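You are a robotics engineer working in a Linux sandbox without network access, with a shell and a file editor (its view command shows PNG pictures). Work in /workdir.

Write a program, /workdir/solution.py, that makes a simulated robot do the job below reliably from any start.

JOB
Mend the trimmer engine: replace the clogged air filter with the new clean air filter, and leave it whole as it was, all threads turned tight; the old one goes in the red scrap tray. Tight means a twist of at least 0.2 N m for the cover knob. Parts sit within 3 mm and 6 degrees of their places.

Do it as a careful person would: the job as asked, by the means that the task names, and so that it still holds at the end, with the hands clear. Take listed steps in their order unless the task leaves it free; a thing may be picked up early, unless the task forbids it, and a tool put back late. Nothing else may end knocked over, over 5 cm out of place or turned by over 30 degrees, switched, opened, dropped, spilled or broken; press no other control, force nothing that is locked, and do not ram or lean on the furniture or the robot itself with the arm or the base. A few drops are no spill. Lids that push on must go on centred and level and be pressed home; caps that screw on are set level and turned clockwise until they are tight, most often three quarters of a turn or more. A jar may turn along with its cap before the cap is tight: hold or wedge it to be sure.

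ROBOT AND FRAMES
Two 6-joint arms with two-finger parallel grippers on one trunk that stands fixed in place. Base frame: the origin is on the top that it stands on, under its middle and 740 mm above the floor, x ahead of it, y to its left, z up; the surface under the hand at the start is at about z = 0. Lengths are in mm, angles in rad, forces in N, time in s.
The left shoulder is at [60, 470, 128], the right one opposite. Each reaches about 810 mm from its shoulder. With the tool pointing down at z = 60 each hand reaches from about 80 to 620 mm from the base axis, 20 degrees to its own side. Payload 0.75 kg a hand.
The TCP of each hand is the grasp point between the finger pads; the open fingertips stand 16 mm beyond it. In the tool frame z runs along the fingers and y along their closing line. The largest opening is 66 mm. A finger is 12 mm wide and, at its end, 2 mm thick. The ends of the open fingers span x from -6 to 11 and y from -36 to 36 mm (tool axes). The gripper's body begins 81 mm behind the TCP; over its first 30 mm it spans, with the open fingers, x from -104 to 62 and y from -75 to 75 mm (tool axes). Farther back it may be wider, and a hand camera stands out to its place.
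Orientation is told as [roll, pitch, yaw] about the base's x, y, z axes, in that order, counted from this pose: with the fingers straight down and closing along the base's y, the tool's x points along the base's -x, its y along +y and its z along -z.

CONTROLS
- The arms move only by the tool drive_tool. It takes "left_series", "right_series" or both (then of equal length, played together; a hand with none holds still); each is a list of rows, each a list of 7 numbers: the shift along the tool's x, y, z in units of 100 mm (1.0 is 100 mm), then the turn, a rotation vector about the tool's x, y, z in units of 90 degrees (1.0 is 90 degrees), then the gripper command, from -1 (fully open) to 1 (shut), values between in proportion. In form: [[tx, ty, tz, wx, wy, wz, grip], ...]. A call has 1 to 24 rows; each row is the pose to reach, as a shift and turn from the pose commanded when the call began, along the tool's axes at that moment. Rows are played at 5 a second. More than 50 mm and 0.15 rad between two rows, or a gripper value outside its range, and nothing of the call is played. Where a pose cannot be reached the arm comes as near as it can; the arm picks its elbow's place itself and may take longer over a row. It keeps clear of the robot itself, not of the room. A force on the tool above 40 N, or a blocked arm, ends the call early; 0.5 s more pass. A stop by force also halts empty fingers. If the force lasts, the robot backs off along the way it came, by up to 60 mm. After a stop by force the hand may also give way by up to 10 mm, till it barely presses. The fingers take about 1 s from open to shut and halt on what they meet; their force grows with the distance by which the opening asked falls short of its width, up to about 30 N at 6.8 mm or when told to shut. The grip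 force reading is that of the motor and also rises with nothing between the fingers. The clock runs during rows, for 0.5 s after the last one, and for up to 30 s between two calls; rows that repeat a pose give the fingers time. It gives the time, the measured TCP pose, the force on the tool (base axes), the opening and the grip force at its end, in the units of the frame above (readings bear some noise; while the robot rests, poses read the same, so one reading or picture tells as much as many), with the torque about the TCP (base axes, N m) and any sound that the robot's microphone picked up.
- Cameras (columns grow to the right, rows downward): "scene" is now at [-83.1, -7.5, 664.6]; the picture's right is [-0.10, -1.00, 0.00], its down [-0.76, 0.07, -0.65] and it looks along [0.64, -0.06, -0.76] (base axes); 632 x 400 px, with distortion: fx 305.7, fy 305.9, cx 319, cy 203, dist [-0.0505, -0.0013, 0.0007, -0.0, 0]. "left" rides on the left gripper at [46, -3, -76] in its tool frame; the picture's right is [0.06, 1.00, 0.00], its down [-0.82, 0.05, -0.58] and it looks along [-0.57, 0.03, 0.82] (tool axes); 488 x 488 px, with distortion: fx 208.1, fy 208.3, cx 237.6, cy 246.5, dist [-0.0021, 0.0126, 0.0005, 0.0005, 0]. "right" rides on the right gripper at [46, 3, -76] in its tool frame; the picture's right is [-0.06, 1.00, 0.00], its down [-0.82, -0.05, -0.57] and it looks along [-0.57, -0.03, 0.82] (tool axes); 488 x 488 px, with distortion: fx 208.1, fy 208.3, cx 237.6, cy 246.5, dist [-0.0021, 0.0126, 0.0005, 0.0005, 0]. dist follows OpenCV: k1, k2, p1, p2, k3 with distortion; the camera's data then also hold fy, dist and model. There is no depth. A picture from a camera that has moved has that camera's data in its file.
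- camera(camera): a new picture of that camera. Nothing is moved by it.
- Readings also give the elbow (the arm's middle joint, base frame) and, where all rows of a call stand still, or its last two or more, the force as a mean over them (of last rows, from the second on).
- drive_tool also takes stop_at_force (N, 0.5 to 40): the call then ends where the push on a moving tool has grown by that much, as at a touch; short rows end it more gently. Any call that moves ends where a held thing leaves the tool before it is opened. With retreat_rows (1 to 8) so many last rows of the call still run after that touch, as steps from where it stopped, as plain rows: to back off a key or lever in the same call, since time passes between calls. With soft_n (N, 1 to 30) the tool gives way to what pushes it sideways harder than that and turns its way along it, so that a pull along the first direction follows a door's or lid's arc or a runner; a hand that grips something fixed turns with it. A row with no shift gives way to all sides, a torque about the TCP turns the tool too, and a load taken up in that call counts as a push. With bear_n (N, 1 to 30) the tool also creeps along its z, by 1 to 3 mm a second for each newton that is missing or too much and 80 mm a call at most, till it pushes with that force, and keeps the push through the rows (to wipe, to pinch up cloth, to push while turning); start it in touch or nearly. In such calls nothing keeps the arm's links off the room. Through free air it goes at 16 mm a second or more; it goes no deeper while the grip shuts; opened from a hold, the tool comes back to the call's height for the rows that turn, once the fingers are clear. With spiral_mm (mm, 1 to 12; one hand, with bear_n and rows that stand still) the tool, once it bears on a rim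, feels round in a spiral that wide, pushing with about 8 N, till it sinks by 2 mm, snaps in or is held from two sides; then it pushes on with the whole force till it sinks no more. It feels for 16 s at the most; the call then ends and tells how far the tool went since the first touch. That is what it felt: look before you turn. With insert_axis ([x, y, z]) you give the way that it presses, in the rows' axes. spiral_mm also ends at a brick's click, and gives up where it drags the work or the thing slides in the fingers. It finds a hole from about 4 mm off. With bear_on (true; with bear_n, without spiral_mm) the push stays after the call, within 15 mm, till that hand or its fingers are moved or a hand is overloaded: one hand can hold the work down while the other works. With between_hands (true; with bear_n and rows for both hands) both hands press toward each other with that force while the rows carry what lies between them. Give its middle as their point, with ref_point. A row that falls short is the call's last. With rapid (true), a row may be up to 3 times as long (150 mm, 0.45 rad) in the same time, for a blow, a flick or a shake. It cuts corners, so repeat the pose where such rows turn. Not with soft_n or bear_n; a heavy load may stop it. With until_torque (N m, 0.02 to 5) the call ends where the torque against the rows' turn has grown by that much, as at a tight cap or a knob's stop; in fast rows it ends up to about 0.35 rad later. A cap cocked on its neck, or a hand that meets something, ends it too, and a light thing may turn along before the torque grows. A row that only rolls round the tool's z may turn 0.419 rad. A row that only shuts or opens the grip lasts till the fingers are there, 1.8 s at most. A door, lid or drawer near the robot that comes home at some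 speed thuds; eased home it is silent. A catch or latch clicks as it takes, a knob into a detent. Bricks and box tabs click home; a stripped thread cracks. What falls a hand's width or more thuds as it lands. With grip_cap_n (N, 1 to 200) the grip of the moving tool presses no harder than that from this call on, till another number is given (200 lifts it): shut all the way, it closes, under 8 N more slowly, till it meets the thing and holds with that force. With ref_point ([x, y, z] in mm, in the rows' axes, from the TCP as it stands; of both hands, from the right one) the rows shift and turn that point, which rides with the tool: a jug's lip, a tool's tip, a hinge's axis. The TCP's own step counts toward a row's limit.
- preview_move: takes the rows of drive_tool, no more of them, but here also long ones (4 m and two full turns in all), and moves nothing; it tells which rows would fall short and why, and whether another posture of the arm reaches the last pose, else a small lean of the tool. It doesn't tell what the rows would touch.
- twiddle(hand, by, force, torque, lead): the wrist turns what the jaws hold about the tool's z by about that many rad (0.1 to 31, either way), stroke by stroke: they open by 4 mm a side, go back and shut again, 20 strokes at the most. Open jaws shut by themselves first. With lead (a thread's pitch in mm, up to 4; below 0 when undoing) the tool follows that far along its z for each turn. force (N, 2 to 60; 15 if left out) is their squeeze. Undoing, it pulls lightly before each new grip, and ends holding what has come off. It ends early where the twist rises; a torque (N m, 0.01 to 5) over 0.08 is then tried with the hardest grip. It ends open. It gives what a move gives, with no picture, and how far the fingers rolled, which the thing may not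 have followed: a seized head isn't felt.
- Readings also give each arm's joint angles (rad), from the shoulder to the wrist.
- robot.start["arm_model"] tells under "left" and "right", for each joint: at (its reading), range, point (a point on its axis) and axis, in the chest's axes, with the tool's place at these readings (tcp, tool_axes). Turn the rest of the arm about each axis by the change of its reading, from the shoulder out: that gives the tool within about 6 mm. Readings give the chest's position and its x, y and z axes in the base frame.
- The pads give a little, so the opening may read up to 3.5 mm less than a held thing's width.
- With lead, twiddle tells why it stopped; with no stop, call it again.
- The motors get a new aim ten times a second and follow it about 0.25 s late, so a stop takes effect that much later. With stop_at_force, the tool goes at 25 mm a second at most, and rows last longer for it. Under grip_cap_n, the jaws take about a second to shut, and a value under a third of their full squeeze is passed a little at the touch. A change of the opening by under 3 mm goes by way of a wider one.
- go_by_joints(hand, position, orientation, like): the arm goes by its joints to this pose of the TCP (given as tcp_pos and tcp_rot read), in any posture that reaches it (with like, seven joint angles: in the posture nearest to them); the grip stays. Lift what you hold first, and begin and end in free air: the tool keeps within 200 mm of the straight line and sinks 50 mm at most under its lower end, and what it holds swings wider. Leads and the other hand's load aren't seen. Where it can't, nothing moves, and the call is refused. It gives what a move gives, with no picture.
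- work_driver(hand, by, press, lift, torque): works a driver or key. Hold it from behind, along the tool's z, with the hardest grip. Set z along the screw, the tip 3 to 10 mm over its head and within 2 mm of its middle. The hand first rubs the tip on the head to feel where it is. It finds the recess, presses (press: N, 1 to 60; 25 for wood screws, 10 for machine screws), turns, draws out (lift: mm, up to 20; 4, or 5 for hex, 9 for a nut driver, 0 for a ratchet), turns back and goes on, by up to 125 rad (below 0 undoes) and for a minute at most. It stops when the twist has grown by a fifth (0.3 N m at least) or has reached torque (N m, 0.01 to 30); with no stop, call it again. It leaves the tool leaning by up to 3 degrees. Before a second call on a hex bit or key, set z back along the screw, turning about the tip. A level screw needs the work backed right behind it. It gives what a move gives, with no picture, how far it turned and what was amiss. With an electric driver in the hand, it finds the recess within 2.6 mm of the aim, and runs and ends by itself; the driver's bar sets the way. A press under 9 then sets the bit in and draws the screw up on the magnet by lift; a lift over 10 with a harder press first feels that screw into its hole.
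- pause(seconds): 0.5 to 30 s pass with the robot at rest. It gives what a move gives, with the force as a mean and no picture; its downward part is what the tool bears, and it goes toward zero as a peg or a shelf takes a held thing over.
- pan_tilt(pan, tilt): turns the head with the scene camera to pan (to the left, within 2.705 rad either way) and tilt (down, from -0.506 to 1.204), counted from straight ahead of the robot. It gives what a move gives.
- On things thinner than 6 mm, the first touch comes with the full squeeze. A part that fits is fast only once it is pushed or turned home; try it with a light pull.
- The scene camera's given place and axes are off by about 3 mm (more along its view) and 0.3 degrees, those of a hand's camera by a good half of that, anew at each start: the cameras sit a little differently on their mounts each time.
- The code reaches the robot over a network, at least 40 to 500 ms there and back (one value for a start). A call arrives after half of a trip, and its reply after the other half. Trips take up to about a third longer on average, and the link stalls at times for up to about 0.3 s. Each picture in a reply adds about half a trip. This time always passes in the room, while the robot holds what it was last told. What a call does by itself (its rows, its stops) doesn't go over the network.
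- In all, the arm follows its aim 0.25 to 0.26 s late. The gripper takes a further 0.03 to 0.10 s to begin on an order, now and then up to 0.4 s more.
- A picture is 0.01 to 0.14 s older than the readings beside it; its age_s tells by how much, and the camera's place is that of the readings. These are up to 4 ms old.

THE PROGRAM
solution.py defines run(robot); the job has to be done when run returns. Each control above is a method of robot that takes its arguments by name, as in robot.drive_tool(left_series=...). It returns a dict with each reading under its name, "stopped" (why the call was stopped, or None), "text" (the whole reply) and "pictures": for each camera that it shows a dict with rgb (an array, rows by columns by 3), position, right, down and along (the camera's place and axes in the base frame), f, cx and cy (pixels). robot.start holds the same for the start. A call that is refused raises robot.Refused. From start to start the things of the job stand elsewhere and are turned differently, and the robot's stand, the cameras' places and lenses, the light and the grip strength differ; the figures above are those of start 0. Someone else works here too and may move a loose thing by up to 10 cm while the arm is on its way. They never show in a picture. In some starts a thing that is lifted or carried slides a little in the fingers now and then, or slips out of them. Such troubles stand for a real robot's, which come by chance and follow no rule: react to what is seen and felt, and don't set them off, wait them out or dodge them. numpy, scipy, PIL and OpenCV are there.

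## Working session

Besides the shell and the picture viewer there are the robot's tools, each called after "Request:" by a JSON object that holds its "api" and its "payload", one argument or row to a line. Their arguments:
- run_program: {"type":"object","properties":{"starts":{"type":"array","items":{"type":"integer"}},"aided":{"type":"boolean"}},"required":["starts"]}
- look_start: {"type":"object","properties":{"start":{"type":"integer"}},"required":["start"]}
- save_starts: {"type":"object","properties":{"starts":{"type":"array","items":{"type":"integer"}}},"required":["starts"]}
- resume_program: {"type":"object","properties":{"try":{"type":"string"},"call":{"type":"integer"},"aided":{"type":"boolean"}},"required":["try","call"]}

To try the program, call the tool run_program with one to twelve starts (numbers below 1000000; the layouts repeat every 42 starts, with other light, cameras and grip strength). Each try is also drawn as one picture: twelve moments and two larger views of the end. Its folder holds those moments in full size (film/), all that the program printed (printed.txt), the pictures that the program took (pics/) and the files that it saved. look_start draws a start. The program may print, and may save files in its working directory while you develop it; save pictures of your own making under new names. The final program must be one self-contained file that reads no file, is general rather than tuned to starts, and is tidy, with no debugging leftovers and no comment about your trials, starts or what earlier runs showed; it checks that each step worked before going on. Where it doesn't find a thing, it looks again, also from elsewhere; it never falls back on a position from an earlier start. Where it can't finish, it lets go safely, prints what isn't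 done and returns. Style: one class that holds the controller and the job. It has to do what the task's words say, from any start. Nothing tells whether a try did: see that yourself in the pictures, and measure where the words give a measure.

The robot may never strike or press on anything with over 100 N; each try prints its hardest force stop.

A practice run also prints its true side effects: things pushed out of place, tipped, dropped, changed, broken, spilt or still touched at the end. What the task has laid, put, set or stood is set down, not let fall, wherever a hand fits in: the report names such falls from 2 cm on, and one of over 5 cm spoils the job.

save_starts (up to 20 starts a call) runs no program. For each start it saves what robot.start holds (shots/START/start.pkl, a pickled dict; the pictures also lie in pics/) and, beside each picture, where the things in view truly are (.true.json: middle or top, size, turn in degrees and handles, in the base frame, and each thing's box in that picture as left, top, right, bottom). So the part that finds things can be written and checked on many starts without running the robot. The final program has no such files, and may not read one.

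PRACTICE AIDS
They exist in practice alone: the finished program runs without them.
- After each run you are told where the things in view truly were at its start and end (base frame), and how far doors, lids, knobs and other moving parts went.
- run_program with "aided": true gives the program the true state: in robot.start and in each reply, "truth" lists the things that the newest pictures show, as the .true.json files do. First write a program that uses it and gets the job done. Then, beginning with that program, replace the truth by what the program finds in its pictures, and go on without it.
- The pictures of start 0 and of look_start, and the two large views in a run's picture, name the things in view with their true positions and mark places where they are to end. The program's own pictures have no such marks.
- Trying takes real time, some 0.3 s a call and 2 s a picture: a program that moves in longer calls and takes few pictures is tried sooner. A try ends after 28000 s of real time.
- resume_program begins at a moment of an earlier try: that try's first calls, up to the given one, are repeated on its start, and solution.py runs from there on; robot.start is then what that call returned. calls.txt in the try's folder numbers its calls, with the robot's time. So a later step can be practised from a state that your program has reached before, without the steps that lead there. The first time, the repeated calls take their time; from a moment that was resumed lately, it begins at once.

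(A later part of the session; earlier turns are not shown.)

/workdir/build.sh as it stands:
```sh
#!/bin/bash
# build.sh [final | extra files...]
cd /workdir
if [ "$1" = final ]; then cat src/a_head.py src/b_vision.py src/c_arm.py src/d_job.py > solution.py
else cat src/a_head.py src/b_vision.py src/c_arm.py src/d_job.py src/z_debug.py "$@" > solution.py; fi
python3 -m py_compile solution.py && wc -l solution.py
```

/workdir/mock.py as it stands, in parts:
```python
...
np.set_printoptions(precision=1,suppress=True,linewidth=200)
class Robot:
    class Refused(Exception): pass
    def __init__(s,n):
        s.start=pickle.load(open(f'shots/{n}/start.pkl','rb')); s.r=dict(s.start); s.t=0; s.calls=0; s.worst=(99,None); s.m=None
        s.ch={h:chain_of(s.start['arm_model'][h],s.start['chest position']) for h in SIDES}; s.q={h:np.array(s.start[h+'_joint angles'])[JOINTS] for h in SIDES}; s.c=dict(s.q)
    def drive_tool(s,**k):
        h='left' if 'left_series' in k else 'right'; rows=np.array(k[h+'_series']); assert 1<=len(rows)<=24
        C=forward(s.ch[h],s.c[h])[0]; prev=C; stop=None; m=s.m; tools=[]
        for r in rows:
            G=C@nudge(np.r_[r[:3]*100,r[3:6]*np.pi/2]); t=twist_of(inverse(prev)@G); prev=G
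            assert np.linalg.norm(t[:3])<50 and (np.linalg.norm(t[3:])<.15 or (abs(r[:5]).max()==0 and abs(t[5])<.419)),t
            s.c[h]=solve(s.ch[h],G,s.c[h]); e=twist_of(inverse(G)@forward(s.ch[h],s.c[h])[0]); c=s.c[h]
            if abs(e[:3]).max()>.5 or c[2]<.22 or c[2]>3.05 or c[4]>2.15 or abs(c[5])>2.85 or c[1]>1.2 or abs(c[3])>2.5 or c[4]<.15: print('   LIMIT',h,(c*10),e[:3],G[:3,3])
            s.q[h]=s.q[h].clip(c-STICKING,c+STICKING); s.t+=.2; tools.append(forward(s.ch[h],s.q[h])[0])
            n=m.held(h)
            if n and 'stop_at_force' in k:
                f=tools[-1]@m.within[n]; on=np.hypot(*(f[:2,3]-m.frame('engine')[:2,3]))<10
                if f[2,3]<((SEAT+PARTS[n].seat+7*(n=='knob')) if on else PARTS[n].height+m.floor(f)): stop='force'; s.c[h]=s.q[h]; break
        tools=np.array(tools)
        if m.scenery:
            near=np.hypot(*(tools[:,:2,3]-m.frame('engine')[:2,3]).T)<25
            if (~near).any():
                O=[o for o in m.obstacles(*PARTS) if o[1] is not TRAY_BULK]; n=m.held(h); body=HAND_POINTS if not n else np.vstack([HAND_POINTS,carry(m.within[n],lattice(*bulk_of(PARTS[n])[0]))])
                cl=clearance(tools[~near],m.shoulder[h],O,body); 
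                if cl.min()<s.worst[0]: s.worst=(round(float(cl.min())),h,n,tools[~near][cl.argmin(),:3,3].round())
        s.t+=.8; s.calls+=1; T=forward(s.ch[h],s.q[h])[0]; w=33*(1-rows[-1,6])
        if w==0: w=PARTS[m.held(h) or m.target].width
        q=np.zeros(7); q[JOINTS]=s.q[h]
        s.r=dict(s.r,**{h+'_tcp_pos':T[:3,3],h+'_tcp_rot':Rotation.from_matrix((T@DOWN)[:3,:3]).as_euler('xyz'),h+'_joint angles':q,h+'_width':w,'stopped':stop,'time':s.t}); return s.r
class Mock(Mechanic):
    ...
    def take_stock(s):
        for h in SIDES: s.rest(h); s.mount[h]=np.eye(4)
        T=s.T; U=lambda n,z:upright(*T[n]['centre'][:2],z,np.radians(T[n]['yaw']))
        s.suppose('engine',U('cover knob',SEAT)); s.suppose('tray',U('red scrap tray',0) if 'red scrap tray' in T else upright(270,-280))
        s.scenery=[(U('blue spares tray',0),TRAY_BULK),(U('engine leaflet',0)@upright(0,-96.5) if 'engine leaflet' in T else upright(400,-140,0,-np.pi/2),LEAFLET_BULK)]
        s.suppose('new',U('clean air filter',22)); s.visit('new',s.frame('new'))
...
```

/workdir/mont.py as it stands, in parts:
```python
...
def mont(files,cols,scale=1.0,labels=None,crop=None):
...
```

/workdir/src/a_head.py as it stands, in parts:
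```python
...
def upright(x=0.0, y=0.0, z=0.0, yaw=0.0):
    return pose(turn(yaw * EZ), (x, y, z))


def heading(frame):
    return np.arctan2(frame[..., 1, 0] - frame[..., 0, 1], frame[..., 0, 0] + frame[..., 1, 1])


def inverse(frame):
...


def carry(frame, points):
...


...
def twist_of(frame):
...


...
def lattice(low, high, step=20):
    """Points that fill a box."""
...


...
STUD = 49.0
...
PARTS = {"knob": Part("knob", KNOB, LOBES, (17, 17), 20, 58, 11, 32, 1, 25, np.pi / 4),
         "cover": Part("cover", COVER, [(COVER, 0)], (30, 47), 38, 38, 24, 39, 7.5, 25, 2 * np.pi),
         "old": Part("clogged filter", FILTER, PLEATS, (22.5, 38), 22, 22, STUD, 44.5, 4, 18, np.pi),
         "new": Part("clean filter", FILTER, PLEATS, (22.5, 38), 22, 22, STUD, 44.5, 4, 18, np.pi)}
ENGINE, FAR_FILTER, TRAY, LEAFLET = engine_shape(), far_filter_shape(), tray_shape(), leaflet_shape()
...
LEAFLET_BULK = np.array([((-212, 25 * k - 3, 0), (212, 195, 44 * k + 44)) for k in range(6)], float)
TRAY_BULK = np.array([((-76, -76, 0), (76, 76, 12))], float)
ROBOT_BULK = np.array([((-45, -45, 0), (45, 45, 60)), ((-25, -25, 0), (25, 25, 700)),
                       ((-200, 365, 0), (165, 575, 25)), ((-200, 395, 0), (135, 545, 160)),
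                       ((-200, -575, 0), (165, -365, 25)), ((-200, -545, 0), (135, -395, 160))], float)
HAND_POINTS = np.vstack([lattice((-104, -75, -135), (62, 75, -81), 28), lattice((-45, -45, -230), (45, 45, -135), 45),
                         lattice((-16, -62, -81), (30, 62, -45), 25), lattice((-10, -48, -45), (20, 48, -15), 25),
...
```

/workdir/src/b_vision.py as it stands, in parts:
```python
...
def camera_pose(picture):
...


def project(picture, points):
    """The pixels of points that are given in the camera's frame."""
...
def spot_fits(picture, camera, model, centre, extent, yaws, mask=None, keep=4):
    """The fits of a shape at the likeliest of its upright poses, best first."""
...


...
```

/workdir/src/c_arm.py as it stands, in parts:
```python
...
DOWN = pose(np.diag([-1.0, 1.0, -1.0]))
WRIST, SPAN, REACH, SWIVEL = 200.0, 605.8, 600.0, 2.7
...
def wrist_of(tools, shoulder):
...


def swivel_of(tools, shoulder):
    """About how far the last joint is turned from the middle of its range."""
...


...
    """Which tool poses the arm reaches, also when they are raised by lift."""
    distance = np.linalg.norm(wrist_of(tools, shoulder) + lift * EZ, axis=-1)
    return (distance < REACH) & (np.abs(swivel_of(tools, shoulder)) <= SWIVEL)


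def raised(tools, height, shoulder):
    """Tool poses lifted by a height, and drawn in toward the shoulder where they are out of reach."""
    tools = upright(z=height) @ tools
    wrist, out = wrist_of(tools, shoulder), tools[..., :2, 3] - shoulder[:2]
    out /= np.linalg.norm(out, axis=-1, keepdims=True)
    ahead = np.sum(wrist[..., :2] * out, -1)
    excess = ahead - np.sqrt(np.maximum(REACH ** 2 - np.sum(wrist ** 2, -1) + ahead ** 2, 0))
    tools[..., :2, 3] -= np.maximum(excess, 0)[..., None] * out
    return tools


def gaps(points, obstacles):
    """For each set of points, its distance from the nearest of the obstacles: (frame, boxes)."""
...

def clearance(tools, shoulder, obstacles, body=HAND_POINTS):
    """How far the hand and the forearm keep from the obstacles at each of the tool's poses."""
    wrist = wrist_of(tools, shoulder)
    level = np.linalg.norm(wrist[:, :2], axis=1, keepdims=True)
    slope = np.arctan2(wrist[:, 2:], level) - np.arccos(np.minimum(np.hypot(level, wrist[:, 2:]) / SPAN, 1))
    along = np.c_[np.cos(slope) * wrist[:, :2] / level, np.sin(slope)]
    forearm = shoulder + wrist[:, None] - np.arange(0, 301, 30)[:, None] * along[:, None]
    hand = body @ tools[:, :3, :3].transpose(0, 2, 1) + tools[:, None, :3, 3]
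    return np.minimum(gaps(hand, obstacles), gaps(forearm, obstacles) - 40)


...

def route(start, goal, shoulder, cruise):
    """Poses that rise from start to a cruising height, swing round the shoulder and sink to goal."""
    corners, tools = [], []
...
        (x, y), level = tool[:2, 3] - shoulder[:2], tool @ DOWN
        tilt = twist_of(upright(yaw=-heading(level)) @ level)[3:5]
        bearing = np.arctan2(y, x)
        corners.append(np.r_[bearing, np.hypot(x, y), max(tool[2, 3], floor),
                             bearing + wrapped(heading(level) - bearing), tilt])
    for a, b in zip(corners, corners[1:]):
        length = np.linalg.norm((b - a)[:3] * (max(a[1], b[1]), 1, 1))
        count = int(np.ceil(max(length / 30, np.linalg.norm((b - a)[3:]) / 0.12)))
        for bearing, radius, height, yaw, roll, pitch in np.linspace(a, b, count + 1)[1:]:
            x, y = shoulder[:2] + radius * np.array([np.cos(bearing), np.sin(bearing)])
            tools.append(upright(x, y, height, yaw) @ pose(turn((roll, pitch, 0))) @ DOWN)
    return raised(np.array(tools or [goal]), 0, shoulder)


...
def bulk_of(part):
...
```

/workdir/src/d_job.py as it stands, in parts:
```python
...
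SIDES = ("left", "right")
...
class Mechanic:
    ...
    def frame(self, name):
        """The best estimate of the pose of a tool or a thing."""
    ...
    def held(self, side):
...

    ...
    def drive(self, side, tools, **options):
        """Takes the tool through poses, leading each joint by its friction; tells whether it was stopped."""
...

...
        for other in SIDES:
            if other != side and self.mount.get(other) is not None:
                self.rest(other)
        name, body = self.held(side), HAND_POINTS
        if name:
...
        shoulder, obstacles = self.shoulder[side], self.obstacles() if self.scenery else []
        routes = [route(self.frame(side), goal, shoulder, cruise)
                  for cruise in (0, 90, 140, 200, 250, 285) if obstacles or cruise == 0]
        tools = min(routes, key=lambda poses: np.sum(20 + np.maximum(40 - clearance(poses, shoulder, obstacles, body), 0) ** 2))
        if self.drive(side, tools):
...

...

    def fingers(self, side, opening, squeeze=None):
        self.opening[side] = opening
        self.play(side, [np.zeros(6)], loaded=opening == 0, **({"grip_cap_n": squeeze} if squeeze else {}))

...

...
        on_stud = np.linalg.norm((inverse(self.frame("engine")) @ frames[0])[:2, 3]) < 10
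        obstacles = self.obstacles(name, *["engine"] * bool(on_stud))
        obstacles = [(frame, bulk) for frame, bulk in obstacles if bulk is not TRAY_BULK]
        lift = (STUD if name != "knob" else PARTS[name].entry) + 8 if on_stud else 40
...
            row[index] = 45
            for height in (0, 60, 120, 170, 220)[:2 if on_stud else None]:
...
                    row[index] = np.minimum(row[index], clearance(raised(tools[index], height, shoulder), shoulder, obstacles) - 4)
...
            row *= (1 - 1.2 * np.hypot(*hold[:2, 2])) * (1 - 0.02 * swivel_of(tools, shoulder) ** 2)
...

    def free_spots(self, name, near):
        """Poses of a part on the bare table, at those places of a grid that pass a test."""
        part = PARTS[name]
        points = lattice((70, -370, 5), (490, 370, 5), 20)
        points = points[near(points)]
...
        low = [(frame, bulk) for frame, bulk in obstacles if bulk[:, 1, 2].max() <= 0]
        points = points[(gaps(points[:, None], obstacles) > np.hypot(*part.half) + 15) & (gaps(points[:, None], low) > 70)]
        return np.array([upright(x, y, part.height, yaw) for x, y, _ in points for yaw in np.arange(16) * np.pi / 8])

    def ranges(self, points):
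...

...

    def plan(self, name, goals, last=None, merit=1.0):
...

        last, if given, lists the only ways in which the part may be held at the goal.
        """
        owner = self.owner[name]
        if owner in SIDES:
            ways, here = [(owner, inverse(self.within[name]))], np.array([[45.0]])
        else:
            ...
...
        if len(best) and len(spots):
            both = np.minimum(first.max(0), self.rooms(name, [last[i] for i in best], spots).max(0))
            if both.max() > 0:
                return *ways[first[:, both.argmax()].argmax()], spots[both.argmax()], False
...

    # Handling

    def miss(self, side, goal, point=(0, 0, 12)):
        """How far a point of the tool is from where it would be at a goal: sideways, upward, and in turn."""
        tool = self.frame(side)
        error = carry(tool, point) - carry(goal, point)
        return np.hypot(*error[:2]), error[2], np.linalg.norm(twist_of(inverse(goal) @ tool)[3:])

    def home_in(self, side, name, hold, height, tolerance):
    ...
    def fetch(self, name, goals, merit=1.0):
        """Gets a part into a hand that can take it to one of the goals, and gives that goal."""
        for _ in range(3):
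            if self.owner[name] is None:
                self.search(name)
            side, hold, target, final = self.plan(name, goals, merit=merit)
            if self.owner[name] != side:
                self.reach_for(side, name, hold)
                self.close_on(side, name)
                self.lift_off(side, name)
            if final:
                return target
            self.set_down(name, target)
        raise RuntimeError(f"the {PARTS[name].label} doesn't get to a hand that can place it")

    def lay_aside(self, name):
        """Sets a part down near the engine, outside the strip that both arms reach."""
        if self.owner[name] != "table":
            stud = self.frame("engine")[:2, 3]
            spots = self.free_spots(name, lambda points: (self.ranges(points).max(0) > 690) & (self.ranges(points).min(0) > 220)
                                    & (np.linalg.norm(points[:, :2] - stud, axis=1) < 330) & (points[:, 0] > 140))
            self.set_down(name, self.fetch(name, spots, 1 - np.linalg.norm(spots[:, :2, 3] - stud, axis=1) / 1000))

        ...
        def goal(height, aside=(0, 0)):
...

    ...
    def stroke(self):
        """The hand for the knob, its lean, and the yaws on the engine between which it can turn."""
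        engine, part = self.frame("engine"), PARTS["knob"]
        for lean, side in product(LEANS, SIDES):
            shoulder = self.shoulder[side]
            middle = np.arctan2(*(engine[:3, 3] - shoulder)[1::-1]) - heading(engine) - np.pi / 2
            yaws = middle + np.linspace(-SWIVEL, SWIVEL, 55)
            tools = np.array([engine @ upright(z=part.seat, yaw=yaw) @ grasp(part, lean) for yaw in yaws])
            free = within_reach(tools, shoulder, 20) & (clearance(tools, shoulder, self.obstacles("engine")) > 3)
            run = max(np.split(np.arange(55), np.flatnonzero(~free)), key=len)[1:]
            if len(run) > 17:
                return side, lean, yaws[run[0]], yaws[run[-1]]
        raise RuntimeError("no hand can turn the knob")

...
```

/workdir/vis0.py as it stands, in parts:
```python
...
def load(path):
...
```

```bash
cd /workdir && python3 - <<'EOF'
s=open('src/c_arm.py').read()
a=s.index('def within_reach('); b=s.index('def raised(')
s=s[:a]+'''def forearm_of(wrist):
    """The direction from the elbow to a wrist that is given from the shoulder."""
    level = np.linalg.norm(wrist[:, :2], axis=1, keepdims=True)
    slope = np.arctan2(wrist[:, 2:], level) - np.arccos(np.minimum(np.hypot(level, wrist[:, 2:]) / SPAN, 1))
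    return np.c_[np.cos(slope) * wrist[:, :2] / level, np.sin(slope)]


def overbent(tools, shoulder):
    """Which tool poses bend the wrist too far, or too little to steer it."""
    bend = np.arccos(np.sum(forearm_of(wrist_of(tools, shoulder)) * tools[:, :3, 2], 1))
    return (bend > 2.1) | (bend < 0.3)


def within_reach(tools, shoulder, lift):
    """Which tool poses the arm reaches, also when they are raised by lift."""
    lifted = upright(z=lift) @ tools
    return ((np.linalg.norm(wrist_of(lifted, shoulder), axis=1) < REACH) & ~overbent(lifted, shoulder)
            & ~overbent(tools, shoulder) & (np.abs(swivel_of(tools, shoulder)) <= SWIVEL))


'''+s[b:]
a=s.index('    level = np.linalg.norm(wrist[:, :2], axis=1, keepdims=True)',s.index('def clearance')); b=s.index('    hand = body @')
s=s[:a]+'''    forearm = shoulder + wrist[:, None] - np.arange(0, 301, 30)[:, None] * forearm_of(wrist)[:, None]
'''+s[b:]
s=s.replace('''def route(start, goal, shoulder, cruise):
    """Poses that rise from start to a cruising height, swing round the shoulder and sink to goal."""''','''def route(start, goal, shoulder, cruise, erect):
    """Poses that rise from start to a cruising height, swing round the shoulder and sink to goal.

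    With erect, the tool swings without its lean.
    """''')
s=s.replace('''    for tool, floor in ((start, 0), (start, cruise), (goal, cruise), (goal, 0)):''','''    for tool, floor, lean in ((start, 0, 1), (start, cruise, 1 - erect), (goal, cruise, 1 - erect), (goal, 0, 1)):''')
s=s.replace("tilt = twist_of(upright(yaw=-heading(level)) @ level)[3:5]","tilt = lean * twist_of(upright(yaw=-heading(level)) @ level)[3:5]")
open('src/c_arm.py','w').write(s)

s=open('src/a_head.py').read()
a=s.index('HAND_POINTS =')
s=s[:a]+'''PALM = np.vstack([lattice((-104, -75, -135), (62, 75, -81), 28), lattice((-45, -45, -230), (45, 45, -135), 45)])
HAND = np.vstack([PALM, lattice((-16, -62, -81), (30, 62, -45), 25), lattice((-10, -48, -45), (20, 48, -15), 25),
                  lattice((-6, -36, -15), (11, 36, 16), 18)])
'''
open('src/a_head.py','w').write(s)

s=open('src/d_job.py').read()
a=s.index('    def travel('); b=s.index('    def fingers(')
s=s[:a]+'''    def swing(self, side, goal):
        """Goes to a pose in free air, by the route that keeps best clear of things."""
        name, body, shoulder = self.held(side), HAND, self.shoulder[side]
        if name:
            body = np.vstack([body, carry(self.within[name], lattice(*bulk_of(PARTS[name])[0]))])
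        obstacles = self.obstacles() if self.scenery else []
        routes = [route(self.frame(side), goal, shoulder, cruise, erect)
                  for cruise in (0, 90, 140, 200, 250, 280) for erect in (0, 1)]
        costs = [np.sum(20 + np.maximum(40 - clearance(tools, shoulder, obstacles, body), 0) ** 2
                        + 300 * overbent(tools, shoulder)) for tools in routes]
        if self.drive(side, routes[np.argmin(costs)]):
            raise RuntimeError(f"the {side} arm was stopped on its way")

    def rest(self, side):
        if not self.resting[side]:
            self.swing(side, upright(260, 0.9 * self.shoulder[side][1], 310) @ DOWN)
            self.resting[side] = True

    def travel(self, side, goal):
        """Swings to a pose once the other arm is out of the way."""
        self.rest(SIDES[1 - SIDES.index(side)])
        self.swing(side, goal)

'''+s[b:]
a=s.index('    def rooms('); b=s.index('    def free_spots(')
s=s[:a]+'''    def rooms(self, name, ways, frames):
        """For each way to hold a part and each pose of it, how well the hand fits there; below 0 it doesn't."""
        obstacles = [(frame, bulk) for frame, bulk in self.obstacles(name) if bulk is not TRAY_BULK]
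        body, lift, heights = HAND, 40, (0, 60, 120, 170, 220)
        if np.linalg.norm((inverse(self.frame("engine")) @ frames[0])[:2, 3]) < 10:
            body, lift, heights = PALM, STUD + PARTS[name].height - PARTS[name].seat + 8, (0, 60)
        scores = np.full((len(ways), len(frames)), -1.0)
        for row, (side, hold) in zip(scores, ways):
            tools, shoulder = frames @ hold, self.shoulder[side]
            index = np.flatnonzero(within_reach(tools, shoulder, lift))
            row[index] = 40
            for height in heights:
                if len(index):
                    room = clearance(raised(tools[index], height, shoulder), shoulder, obstacles, body)
                    row[index] = np.minimum(row[index], room - 4)
                    index = index[row[index] > 0]
            row *= (1 - 1.4 * np.hypot(*hold[:2, 2])) * (1 - 0.02 * swivel_of(tools, shoulder) ** 2)
        return scores

'''+s[b:]
a=s.index('    def plan('); b=s.index('    # Handling')
s=s[:a]+'''    def best_ways(self, name, frames):
        """The best few ways to hold a part at one of these poses, and how well each fits."""
        ways = self.ways(name)
        scores = self.rooms(name, ways, frames).max(1)
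        best = np.argsort(-scores)[:min(6, np.sum(scores > 0))]
        return [ways[i] for i in best], scores[best, None]

    def plan(self, name, goals, merit=1.0):
        """How to take a part on toward one of the goals: the hand, its hold, where to, and whether that is a goal.

        Where no hand has good room at both ends, the part goes by a stopover on the table.
        """
        if self.owner[name] in SIDES:
            ways, here = [(self.owner[name], inverse(self.within[name]))], np.array([[40.0]])
        else:
            ways, here = self.best_ways(name, self.frame(name)[None])
        if not ways:
            raise RuntimeError(f"no hand can get at the {PARTS[name].label}")
        targets, scores = goals, np.minimum(here, self.rooms(name, ways, goals)) * merit
        if scores.max() < 8:
            spots = self.free_spots(name, lambda points: self.ranges(points).max(0) < 660)
            first = np.minimum(here, self.rooms(name, ways, spots))
            spots, first = spots[first.max(0) > 0], first[:, first.max(0) > 0]
            onward, there = self.best_ways(name, goals)
            if len(spots) and onward:
                both = np.minimum(first, np.minimum(there, self.rooms(name, onward, spots)).max(0)) + first / 100
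                if both.max() > max(1.5 * scores.max(), 0.5):
                    targets, scores = spots, both
        if scores.max() <= 0:
            raise RuntimeError(f"there is no way to carry the {PARTS[name].label}")
        way, target = np.unravel_index(scores.argmax(), scores.shape)
        return *ways[way], targets[target], targets is goals

'''+s[b:]
s=s.replace("self.plan(name, goals, merit=merit)","self.plan(name, goals, merit)")
s=s.replace('''clearance(tools, shoulder, self.obstacles("engine")) > 3''','''clearance(tools, shoulder, self.obstacles(), PALM) > 3''')
open('src/d_job.py','w').write(s)
EOF
sed -i 's/HAND_POINTS/HAND/g' src/*.py mock.py; wc -l src/*; (python3 mock.py $(seq 0 2 41) > o0 2>&1 & python3 mock.py $(seq 1 2 41) > o1 2>&1; wait); cat o0 o1 | grep -v LIMIT | sort -n; cat o0 o1 | grep -c LIMIT
```

```text
  255 src/a_head.py
  263 src/b_vision.py
  138 src/c_arm.py
  719 src/d_job.py
   89 src/z_debug.py
 1464 total
0 l 0.0 5.3 kL>450,110 cL>250,250 oL>130,150(2s) oR0.20>259,-286 nL>274,56 cL>274,56 kL>274,56 t225 49 (16, 'left', 'old', array([130., 150.,  63.]))
Not done: put the clogged filter in the red tray; fit the clean filter; fit the cover; start the knob on its thread; tighten the knob
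Not done: put the clogged filter in the red tray; fit the clean filter; fit the cover; start the knob on its thread; tighten the knob
Trouble at 'put the clogged filter in the red tray': there is no way to carry the clogged filter
Trouble at 'put the clogged filter in the red tray': there is no way to carry the clogged filter
Trouble at 'put the clogged filter in the red tray': there is no way to carry the clogged filter
Trouble at 'put the clogged filter in the red tray': there is no way to carry the clogged filter
1 l 0.0 5.3 kL>470,350 cL0.20>410,190 oL>170,-90(4s) oR>354,-212(7s) nL0.34>257,142(4s) cL0.20>257,142 kL>257,142 t231 49 (0, 'right', 'old', array([ 355., -212.,   66.]))
2 l 0.0 5.3 kL>290,250 cL>450,130 oL>350,-30 oR>251,-228 nL>165,92 cL>165,92 kL>165,92 t256 49 (11, 'left', 'old', array([350., -30.,  90.]))
3 l 0.0 5.3 kL>390,230 cL>430,130(2s) oL>130,-90(2s) oR>311,-262 nL>246,96 cL>246,96 kL>246,96 t220 49 (20, 'left', 'old', array([130., -90.,  26.]))
4 l 0.0 5.3 kL>470,230 cL>210,210 oL>130,90(4s) oR>340,-250 nL>348,80 cL>348,80 kL>348,80 t231 49 (28, 'right', 'old', array([266., -39., 250.]))
5 l 0.0 5.3 kL>330,190 cL>170,270(2s) oR0.20>324,-268 nL>180,67 cL>180,67 kL>180,67 t213 44 (42, 'right', 'old', array([171.,  35., 279.]))
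6 l 0.0 5.3 kL>310,210 cL>210,210(2s) oR0.20>278,-266 nL>249,22 cL>249,22 kL>249,22 t201 44 (38, 'left', 'new', array([270.,  43., 251.]))
7 l 0.0 5.3 kL>470,150 cL>210,210 oL0.20>110,110 oR0.20>248,-259 nL>293,48 cL>293,48 kL>293,48 t232 49 (20, 'right', 'old', array([107.,  71., 249.]))
8 l 0.0 5.3 kL>370,210 cL>430,130 oL>170,-90 oR0.20>283,-227 nL>218,77 cL>218,77 kL>218,77 t251 49 (15, 'left', None, array([210., 244.,  54.]))
9 l 0.0 5.3 kL>410,130 cL>450,230 t81 13 (44, 'left', 'cover', array([270., 106., 280.]))
10 l 0.0 5.3 kL>410,170 cL>470,90 oL0.20>110,-150 oR0.34>269,-266 nL0.20>244,109 cL>244,109 kL>244,109 t229 49 (18, 'left', 'old', array([105., -72., 251.]))
11 l 0.0 5.3 kL>370,230 cL>470,190 oL0.20>150,-130 oR0.20>331,-236 nL>204,134 cL>204,134 kL>204,134 t243 49 (24, 'right', 'old', array([ 329., -236.,   30.]))
12 l 0.0 5.3 kL>470,270 cL>490,370 oL>150,-70(6s) oR>213,-195 nL>292,135 cL>292,135 kL>292,135 t222 49 (14, 'left', None, array([306., 302.,  49.]))
13 l 0.0 5.3 kL>450,230 cL>470,330 oL0.34>110,-170 oR>287,-257 nL>356,57 cL>356,57 kL>356,57 t227 49 (21, 'left', 'old', array([105., -83., 281.]))
14 l 0.0 5.3 kL>210,250 cL>450,110 oL>390,-10 oR>205,-291 nL0.20>162,57 cL>162,57 kL>162,57 t229 49 (27, 'left', 'new', array([320.,  87.,  34.]))
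15 l 0.0 5.3 kL>470,110 cL>410,190 oL>130,-50(3s) oR>326,-237 nL0.20>283,66(3s) cL>283,66 kL>283,66 t223 49 (5, 'left', None, array([238., 207.,  45.]))
16 l 0.0 5.3 kL>150,230 cL>410,130 oR>221,-319 nL>166,34 cL>166,34 kL>166,34 t204 44 (30, 'right', 'old', array([ 221., -319.,   44.]))
17 l 0.0 5.3 kL>230,290 cL>470,90 oL>390,-10 oR>332,-211 nL0.20>213,83 cL>213,83 kL>213,83 t241 49 (27, 'left', None, array([379., 158.,  27.]))
18 l 0.0 5.3 kL>470,150 cL>190,230 oL>150,90(3s) oR>261,-247 nL0.34>304,77 cL>304,77 kL>304,77 t242 49 (15, 'left', None, array([297., 208.,  27.]))
19 l 0.0 5.3 kL>390,190 cL>150,230 oL>390,-10 oR>266,-266 nL>251,49 cL>251,49 kL>251,49 t212 49 (19, 'right', None, array([390., -10.,  26.]))
20 l 0.0 5.3 kL>410,130 cL>450,210 oL>390,-10 oR>271,-208 nL>229,103 cL>229,103 kL>229,103 t218 49 (19, 'left', 'old', array([383.,   0., 117.]))
21 l 0.0 5.3 kL>430,130 cL>150,250 oL0.20>430,10 oR0.20>315,-233 nL>250,89 cL>250,89 kL>250,89 t226 49 (20, 'right', None, array([429.,   9.,  57.]))
22 l 0.0 5.3 kL>410,170 cL>470,90 oL>110,50 oR>221,-227 nL>253,85 cL>253,85 kL>253,85 t223 49 (11, 'left', 'old', array([110.,  50.,  25.]))
23 l 0.0 5.3 kL>370,150 cL>210,250 oL>410,30 oR0.20>318,-243 nL>204,62 cL>204,62 kL>204,62 t216 49 (35, 'right', 'old', array([407.,  23., 117.]))
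24 l 0.0 5.3 kL>370,170 cL>410,250(3s) oL>390,50 oR0.20>228,-178 nL>189,130 cL>189,130 kL>189,130 t235 49 (30, 'left', None, array([280., 304.,  30.]))
25 l 0.0 5.3 kL>170,250 cL>410,130 oR0.20>215,-233 nL0.20>159,47 cL>159,47 kL>159,47 t194 44 (22, 'right', 'old', array([ 213., -233.,   29.]))
26 l 0.0 5.3 kL>410,150 cL>490,90 oR>199,-314 nL>260,13 cL>260,13 kL>260,13 t196 44 (21, 'right', 'old', array([ 199., -314.,   30.]))
27 l 0.0 5.3 kL>350,170 cL>450,110 t84 13 (37, 'left', 'cover', array([230.,  89., 281.]))
28 l 0.0 5.3 kL>390,210 cL>450,110 oL>110,-50 oR>206,-181 nL>233,134 cL>233,134 kL>233,134 t219 49 (6, 'right', 'old', array([137., -76., 105.]))
29 l 0.0 5.3 kL>390,150 cL>470,90 oL>390,10 oR>272,-299 nL>212,108 cL>212,108 kL>212,108 t214 49 (37, 'right', None, array([397., -51., 158.]))
30 l 0.0 5.3 kL>390,210 cL>450,110 oL>390,-10 oR>274,-265 nL>248,86 cL>248,86 kL>248,86 t211 49 (36, 'right', None, array([390., -10.,  26.]))
31 l 0.0 5.3 kL>170,230 cL>410,130 oR>266,-345 nL0.48>174,10 cL>174,10 kL>174,10 t216 44 (6, 'left', None, array([394., -65.,  56.]))
32 l 0.0 5.3 kL>390,150 cL>470,90 oR0.34>317,-220 nL>186,79 cL>186,79 kL>186,79 t212 44 (36, 'left', 'cover', array([260.,  63., 280.]))
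33 l 0.0 5.3 kL>410,150 cL>490,90 oR0.20>260,-269 nL>248,41 cL>248,41 kL>248,41 t207 44 (42, 'left', 'knob', array([275.,  53., 250.]))
34 l 0.0 5.3 kL>350,210 cL>470,90(3s) oL0.20>130,90(3s) oR>276,-344 nL>287,35 cL>287,35 kL>287,35 t224 49 (20, 'right', 'old', array([120.,  12., 279.]))
35 r 0.2 1.8 kR0.20>150,-230 cL0.34>490,110 oL0.34>170,90(4s) oR>278,-359 nL>170,130(7s) nL0.34>362,-11 cL0.34>362,-11 kR0.20>362,-11 t290 57 (39, 'right', 'old', array([154.,   7., 279.]))
36 l 0.0 5.3 kL>430,190 cL>490,110 oL>150,-70(3s) oR>281,-298 nL>310,67(8s) cL>310,67 kL>310,67 t220 49 (12, 'left', 'new', array([166.,  43.,  30.]))
37 l 0.0 5.3 kL>330,210 cL>410,130(2s) oL0.20>130,-130 oR>303,-234 nL>189,79 cL>189,79 kL>189,79 t230 49 (13, 'left', 'old', array([118., -33., 251.]))
38 l 0.0 5.3 kL>430,190 cL>470,90 oR0.48>324,-210 nL>287,54 cL>287,54 kL>287,54 t198 44 (38, 'left', 'new', array([302.,  78., 251.]))
39 l 0.0 5.3 kL>370,190 cL>170,250 oL0.20>110,-130 oR0.20>243,-252 nL>224,61 cL>224,61 kL>224,61 t226 49 (6, 'left', None, array([105., -76., 249.]))
40 l 0.0 5.3 kL>370,330 cL>450,270 oL>170,-90(10s) oR>270,-280 nL0.48>281,153(3s) cL>281,153 kL>281,153 t227 49 (6, 'left', None, array([220., 383.,  31.]))
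41 l 0.0 5.3 kL>490,170 cL>470,270 oL>150,-90(4s) oR>220,-218 nL>328,100 cL>328,100 kL>328,100 t223 49 (36, 'left', 'new', array([176., 188.,  60.]))
0
```

```bash
cd /workdir && cat > an14.py <<'EOF'
exec(''.join(open(f'src/{n}.py').read() for n in('a_head','b_vision','c_arm')))
import pickle; from mont import mont; from kin import truth
V=pickle.load(open('V3b.pkl','rb')); print(V[0].keys()); ims=[]
for c in V:
    C=c['T']@inverse(c['E']); p=carry(C,[[0,0,0],[0,0,250]]); uv=project(c,p)
    if (p[:,2]>50).all() and (uv>20).all() and (uv<470).all() and not c['mask'][uv[:,1].astype(int),uv[:,0].astype(int)].any():
        im=cv2.resize(c['rgb'][...,::-1],None,fx=1.5,fy=1.5,interpolation=cv2.INTER_CUBIC)
        for z,r in((0,45),(30,45),(60,45),(100,25),(150,15),(200,15),(250,15),(300,15),(400,15)):
            a=np.linspace(0,6.3,30); q=project(c,carry(C,np.c_[r*np.cos(a),r*np.sin(a),z+0*a]))
            cv2.polylines(im,[np.int32((q+.5)*1.5)],False,(0,255,0),1)
        ims.append(im); print(c['s0'],c['i'],inverse(C)[:3,3].round())
print(len(ims)); cv2.imwrite('v/a.png',mont(ims[::max(1,len(ims)//4)][:4],2,1))
EOF
rm -f v/a.png; python3 an14.py
```

```text
dict_keys(['position', 'right', 'down', 'along', 'f', 'cx', 'cy', 'fy', 'dist', 'model', 'age_s', 'rgb', 'side', 'q', 'w', 'tool', 'F', 'M', 'truth', 'run', 'i', 'mount', 'E', 's0', 'state', 'mask', 'T', 'sup', 'n', 'T0', 'cov', 'info', 'dq', 'tau', 'qm'])
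10 24 [288. 171. 326.]
10 36 [412. 321. 330.]
20 24 [261. 150. 319.]
28 24 [261. 200. 318.]
4
```

View /workdir/v/a.png

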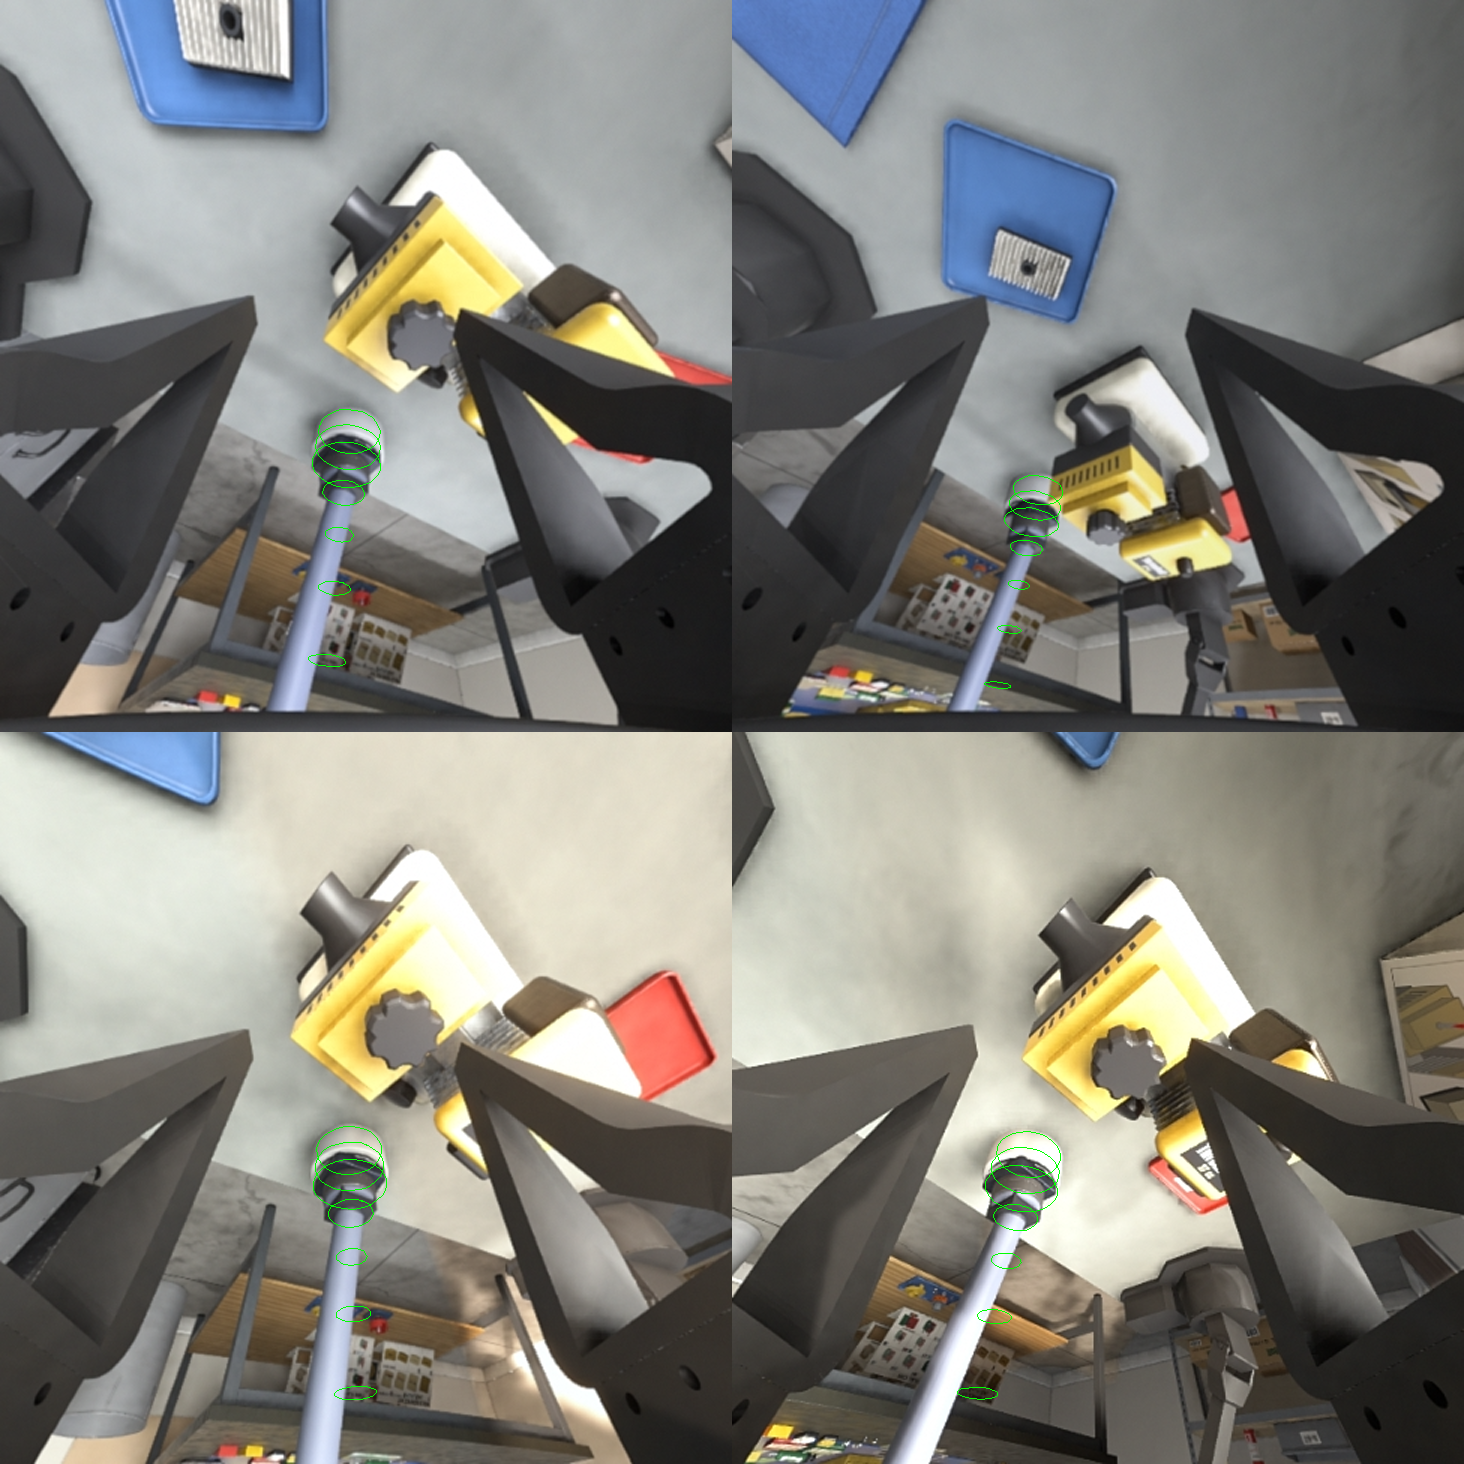

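```bash
cd /workdir && python3 - <<'EOF'
s=open('src/a_head.py').read()
s=s.replace('''((-45, -45, 0), (45, 45, 60)), ((-25, -25, 0), (25, 25, 700)),''','''((-45, -45, 0), (45, 45, 60)), ((-35, -28, 0), (25, 28, 105)),
                       ((-50, -18, 0), (14, 18, 200)), ((-130, -18, 0), (0, 18, 700)),''')
open('src/a_head.py','w').write(s)
s=open('src/d_job.py').read()
a=s.index('        obstacles = self.obstacles(name)\n        low ='); b=s.index('        return np.array([upright(x, y, part.height, yaw) for x, y, _')
s=s[:a]+'''        points = points[gaps(points[:, None], self.obstacles(name)) > max(np.hypot(*part.half), 40) + 12]
'''+s[b:]
s=s.replace("self.ranges(points).max(0) > 690","self.ranges(points).max(0) > 730")
open('src/d_job.py','w').write(s)
s=open('mock.py').read()
s=s.replace("else upright(400,-140,0,-np.pi/2),LEAFLET_BULK)]","else leaf(s.robot.start['pictures']['scene']),LEAFLET_BULK)]")
s=s.replace("class Robot:","def leaf(c):\n    C=camera_pose(c); return C@spot_fits(c,C,LEAFLET,(450,0,0),(150,500),np.radians(np.arange(-125,-54,5)))[0].frame\nclass Robot:")
open('mock.py','w').write(s)
EOF
./build.sh; (python3 mock.py 9 1 28 22 40 > o0 2>&1 & python3 mock.py 27 2 39 31 15 > o1 2>&1; wait); cat o0 o1 | grep -v LIMIT | sort -n; cat o0 o1 | grep -c LIMIT
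```

```text
1463 solution.py
1 l 0.0 5.3 kL>430,190 cL>490,370 oL>150,-90(6s) oR>354,-212 nL>257,142 cL>257,142 kL>257,142 t226 49 (37, 'left', 'new', array([294., 146., 250.]))
2 l 0.0 5.3 kL>310,230 cL>470,150 oL>350,-30 oR>251,-228 nL0.20>165,92 cL>165,92 kL>165,92 t246 49 (11, 'left', 'old', array([350., -30.,  90.]))
9 l 0.0 5.3 kL>430,170 cL>410,290 oL0.20>90,-130 oR0.20>200,-215 nL>195,86 cL>195,86 kL>195,86 t238 49 (19, 'left', 'old', array([ 89., -63., 251.]))
15 l 0.0 5.3 kL>410,190 cL>490,130 oL>130,-90(6s) oR>326,-237 nL0.20>283,66(5s) cL>283,66 kL>283,66 t216 49 (5, 'left', None, array([238., 207.,  45.]))
22 l 0.0 5.3 kL>410,190 cL>490,130 oL0.20>90,-150(3s) oR0.20>221,-227 nL>253,85 cL>253,85 kL>253,85 t221 49 (27, 'left', 'old', array([ 87., -74., 251.]))
27 l 0.0 5.3 kL>330,210 cL>430,170 oL>390,50 oR0.20>200,-244 nL>167,105 cL>167,105 kL>167,105 t235 49 (19, 'right', None, array([386.,  48.,  71.]))
28 l 0.0 5.3 kL>390,210 cL>470,150 oL0.20>90,130 oR0.20>206,-181 nL>233,134 cL>233,134 kL>233,134 t224 49 (12, 'right', None, array([ 87.,  77., 251.]))
31 l 0.0 5.3 kL>430,170 cR>370,-230 oR>266,-345 nL0.48>174,10 cR>174,10 kL>174,10 t223 44 (6, 'left', None, array([394., -65.,  56.]))
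39 l 0.0 5.3 kL>390,190 cL>190,250 oL>90,-110 oR>243,-252 nL>224,61 cL>224,61 kL>224,61 t230 49 (12, 'left', 'old', array([ 86., -35., 251.]))
40 l 0.0 5.3 kL>370,330 cL>450,270 oL>150,-90(12s) oR>270,-280 nL0.48>281,153(4s) cL>281,153 kL>281,153 t227 49 (6, 'left', None, array([220., 383.,  31.]))
0
```

Request:
{"api": "run_program", "payload": {
  "starts": [0],
  "aided": true
}}

```text
start 0: the program ran to its end; ended at 254 s after 131 calls; force stops 0; side effects: none; picture: runs/013_start0/film.png
truly, at the start (base frame, mm): trimmer engine middle [261.0, 4.0, 99.0], turned -102.0 degrees; clean air filter middle [385.0, 313.0, 15.0], turned -69.0 degrees; filter cover middle [274.0, 56.0, 157.0], turned -102.0 degrees; cover knob middle [274.0, 56.0, 186.0], turned -102.0 degrees; scrap tray top [259.0, -286.0, 4.0], turned -83.0 degrees; blue spares tray middle [385.0, 313.0, 6.0], turned -69.0 degrees; red scrap tray middle [259.0, -286.0, 6.0], turned -83.0 degrees; engine leaflet middle [529.0, -269.0, 133.0], turned -90.0 degrees
truly, at the end (base frame, mm): trimmer engine middle [261.0, 5.0, 99.0], turned -102.0 degrees; clean air filter middle [385.0, 313.0, 15.0], turned -69.0 degrees; filter cover middle [219.0, 245.0, 19.0], turned -91.0 degrees; cover knob middle [438.0, 164.0, 10.0], turned 22.0 degrees; clogged air filter middle [64.0, 132.0, 11.0], turned -180.0 degrees; scrap tray top [259.0, -286.0, 4.0], turned -83.0 degrees; red scrap tray middle [259.0, -286.0, 6.0], turned -83.0 degrees; blue spares tray middle [385.0, 313.0, 6.0], turned -69.0 degrees; engine leaflet middle [529.0, -269.0, 133.0], turned -90.0 degrees; blue t-shirt middle [396.0, 696.0, 2.0], its own corners (two of the hem, then the upper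 outer ends) [[229.0, 465.0, 2.0], [562.0, 465.0, 2.0], [648.0, 811.0, 3.0], [143.0, 811.0, 3.0]], the middle of its top edge [396.0, 899.0, 2.0], 100% lying open
.0, 203.0] -102.0 0 est [266.7  62.2 200.6]
[set_down old] n=113 t=210
    d115 t217 l to [110. 155.  66.] err [ 1.8 -0.4  2. ] [-0.6 -0.6  0.3] F [0.1, -1.5, 3.2] w 44.6 n 22 
    p116 old/left sup 0.82 n 155 strain 6 [ 0.1 -2.   2.6] [-2.5  0.2  0.2]
    p116 engine/ sup 0.73 n 40 strain 1 [-0.7  1.1  0.8] [ 0.  -0.1  0.1]
      = inhand [-1.6  0.1  6.6] [-11.9  -0.2] TE [261.0, 5.0] -102.0 T old [119.0, 148.0, 50.0] 179.0 2 est [111.7 152.5  50.1]
    d117 t220 l to [110. 153.  42.] err [-0.2  0.1  0.4] [-0.  -0.  -0.1] F [0.4, -0.3, 4.3] w 44.6 n 5 
    ! 118 ["stopped in row 11 (left hand): the force on the tool changed by as much as was asked; the commanded pose now lies on the row's lin"]
    d118 t223 l to [110. 153.  18.] err [ 0.2 -2.1  9.7] [ 0.3 -0.6  0.1] F [-0.1, -2.3, 0.7] w 44.6 n 13 STOP
    d120 t225 l to [110. 151.  58.] err [-0.2  2.  -2. ] [-0.1  0.7  0.1] F [-0.3, -0.3, -6.2] w 62.7 n 3 
    p121 engine/ sup 0.66 n 62 strain 0 [0.  0.2 0.2] [ 0. -0.  0.]
    p121 old/table sup 0.84 n 161 strain 1 [-0.2  0.1 -0.4] [-0.4  0.  -0.1]
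      = TE [261.0, 5.0] -102.0 T old [118.0, 143.0, 11.0] 180.0 0 est [110.3 147.8  10.6]
[plan old] n=121 t=225
   -> ['right', ([0.0, 2.0, 5.0], -90, [-0.0, -0.2]), ([259.0, -279.0, 26.0], 6, [0.0, 0.0]), True] 0.1s
[reach_for right old] n=121 t=225
    d122 t231 l to [260. 423. 310.] err [-1.7  0.1 -0.9] [ 0.5  0.4 -0.2] F [1.3, -0.4, -4.8] w 62.7 n 18 
    d124 t240 r to [110. 143. 101.] err [ -5.2   0.3 -11. ] [ 0.4  1.  -0.4] F [-1.3, -16.3, -2.0] w 65.9 n 35 
    p125 engine/ sup 0.00 n 0 strain 0 [0. 0. 0.] [0. 0. 0.]
    p125 old/table sup 0.35 n 161 strain 25 [20.1 10.8  2. ] [ 0.2 -0.5  0.6]
Trouble at 'put the clogged filter in the red tray': the clogged filter isn't where it was
[recover ] n=125 t=240
    d127 t243 r to [104. 131. 130.] err [ -0.5  -0.1 -13.8] [-0.3  1.1 -0. ] F [1.1, 21.3, 2.0] w 65.9 n 5 
[search old] n=127 t=243
Trouble at 'put the clogged filter in the red tray': the clogged filter isn't to be seen
[recover ] n=127 t=243
    d129 t246 r to [103. 117. 157.] err [ 0.3 -0.9 -5. ] [0.2 0.8 0. ] F [0.2, 3.2, -3.8] w 65.9 n 5 
Not done: put the clogged filter in the red tray; fit the clean filter; fit the cover; start the knob on its thread; tighten the knob
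    d131 t254 r to [ 260. -423.  310.] err [-1.6 -4.6  0.8] [-2.1 -0.   0.1] F [4.6, 0.6, 4.4] w 65.9 n 32 
END t 254.0 calls 131 offsets [ 14.   7.   4. -68.  54. -72.] [ 0.5 -0.9  1.8] [-7. -1. -3. 28. 39.  6.] [0.6 0.6 0.7]
```

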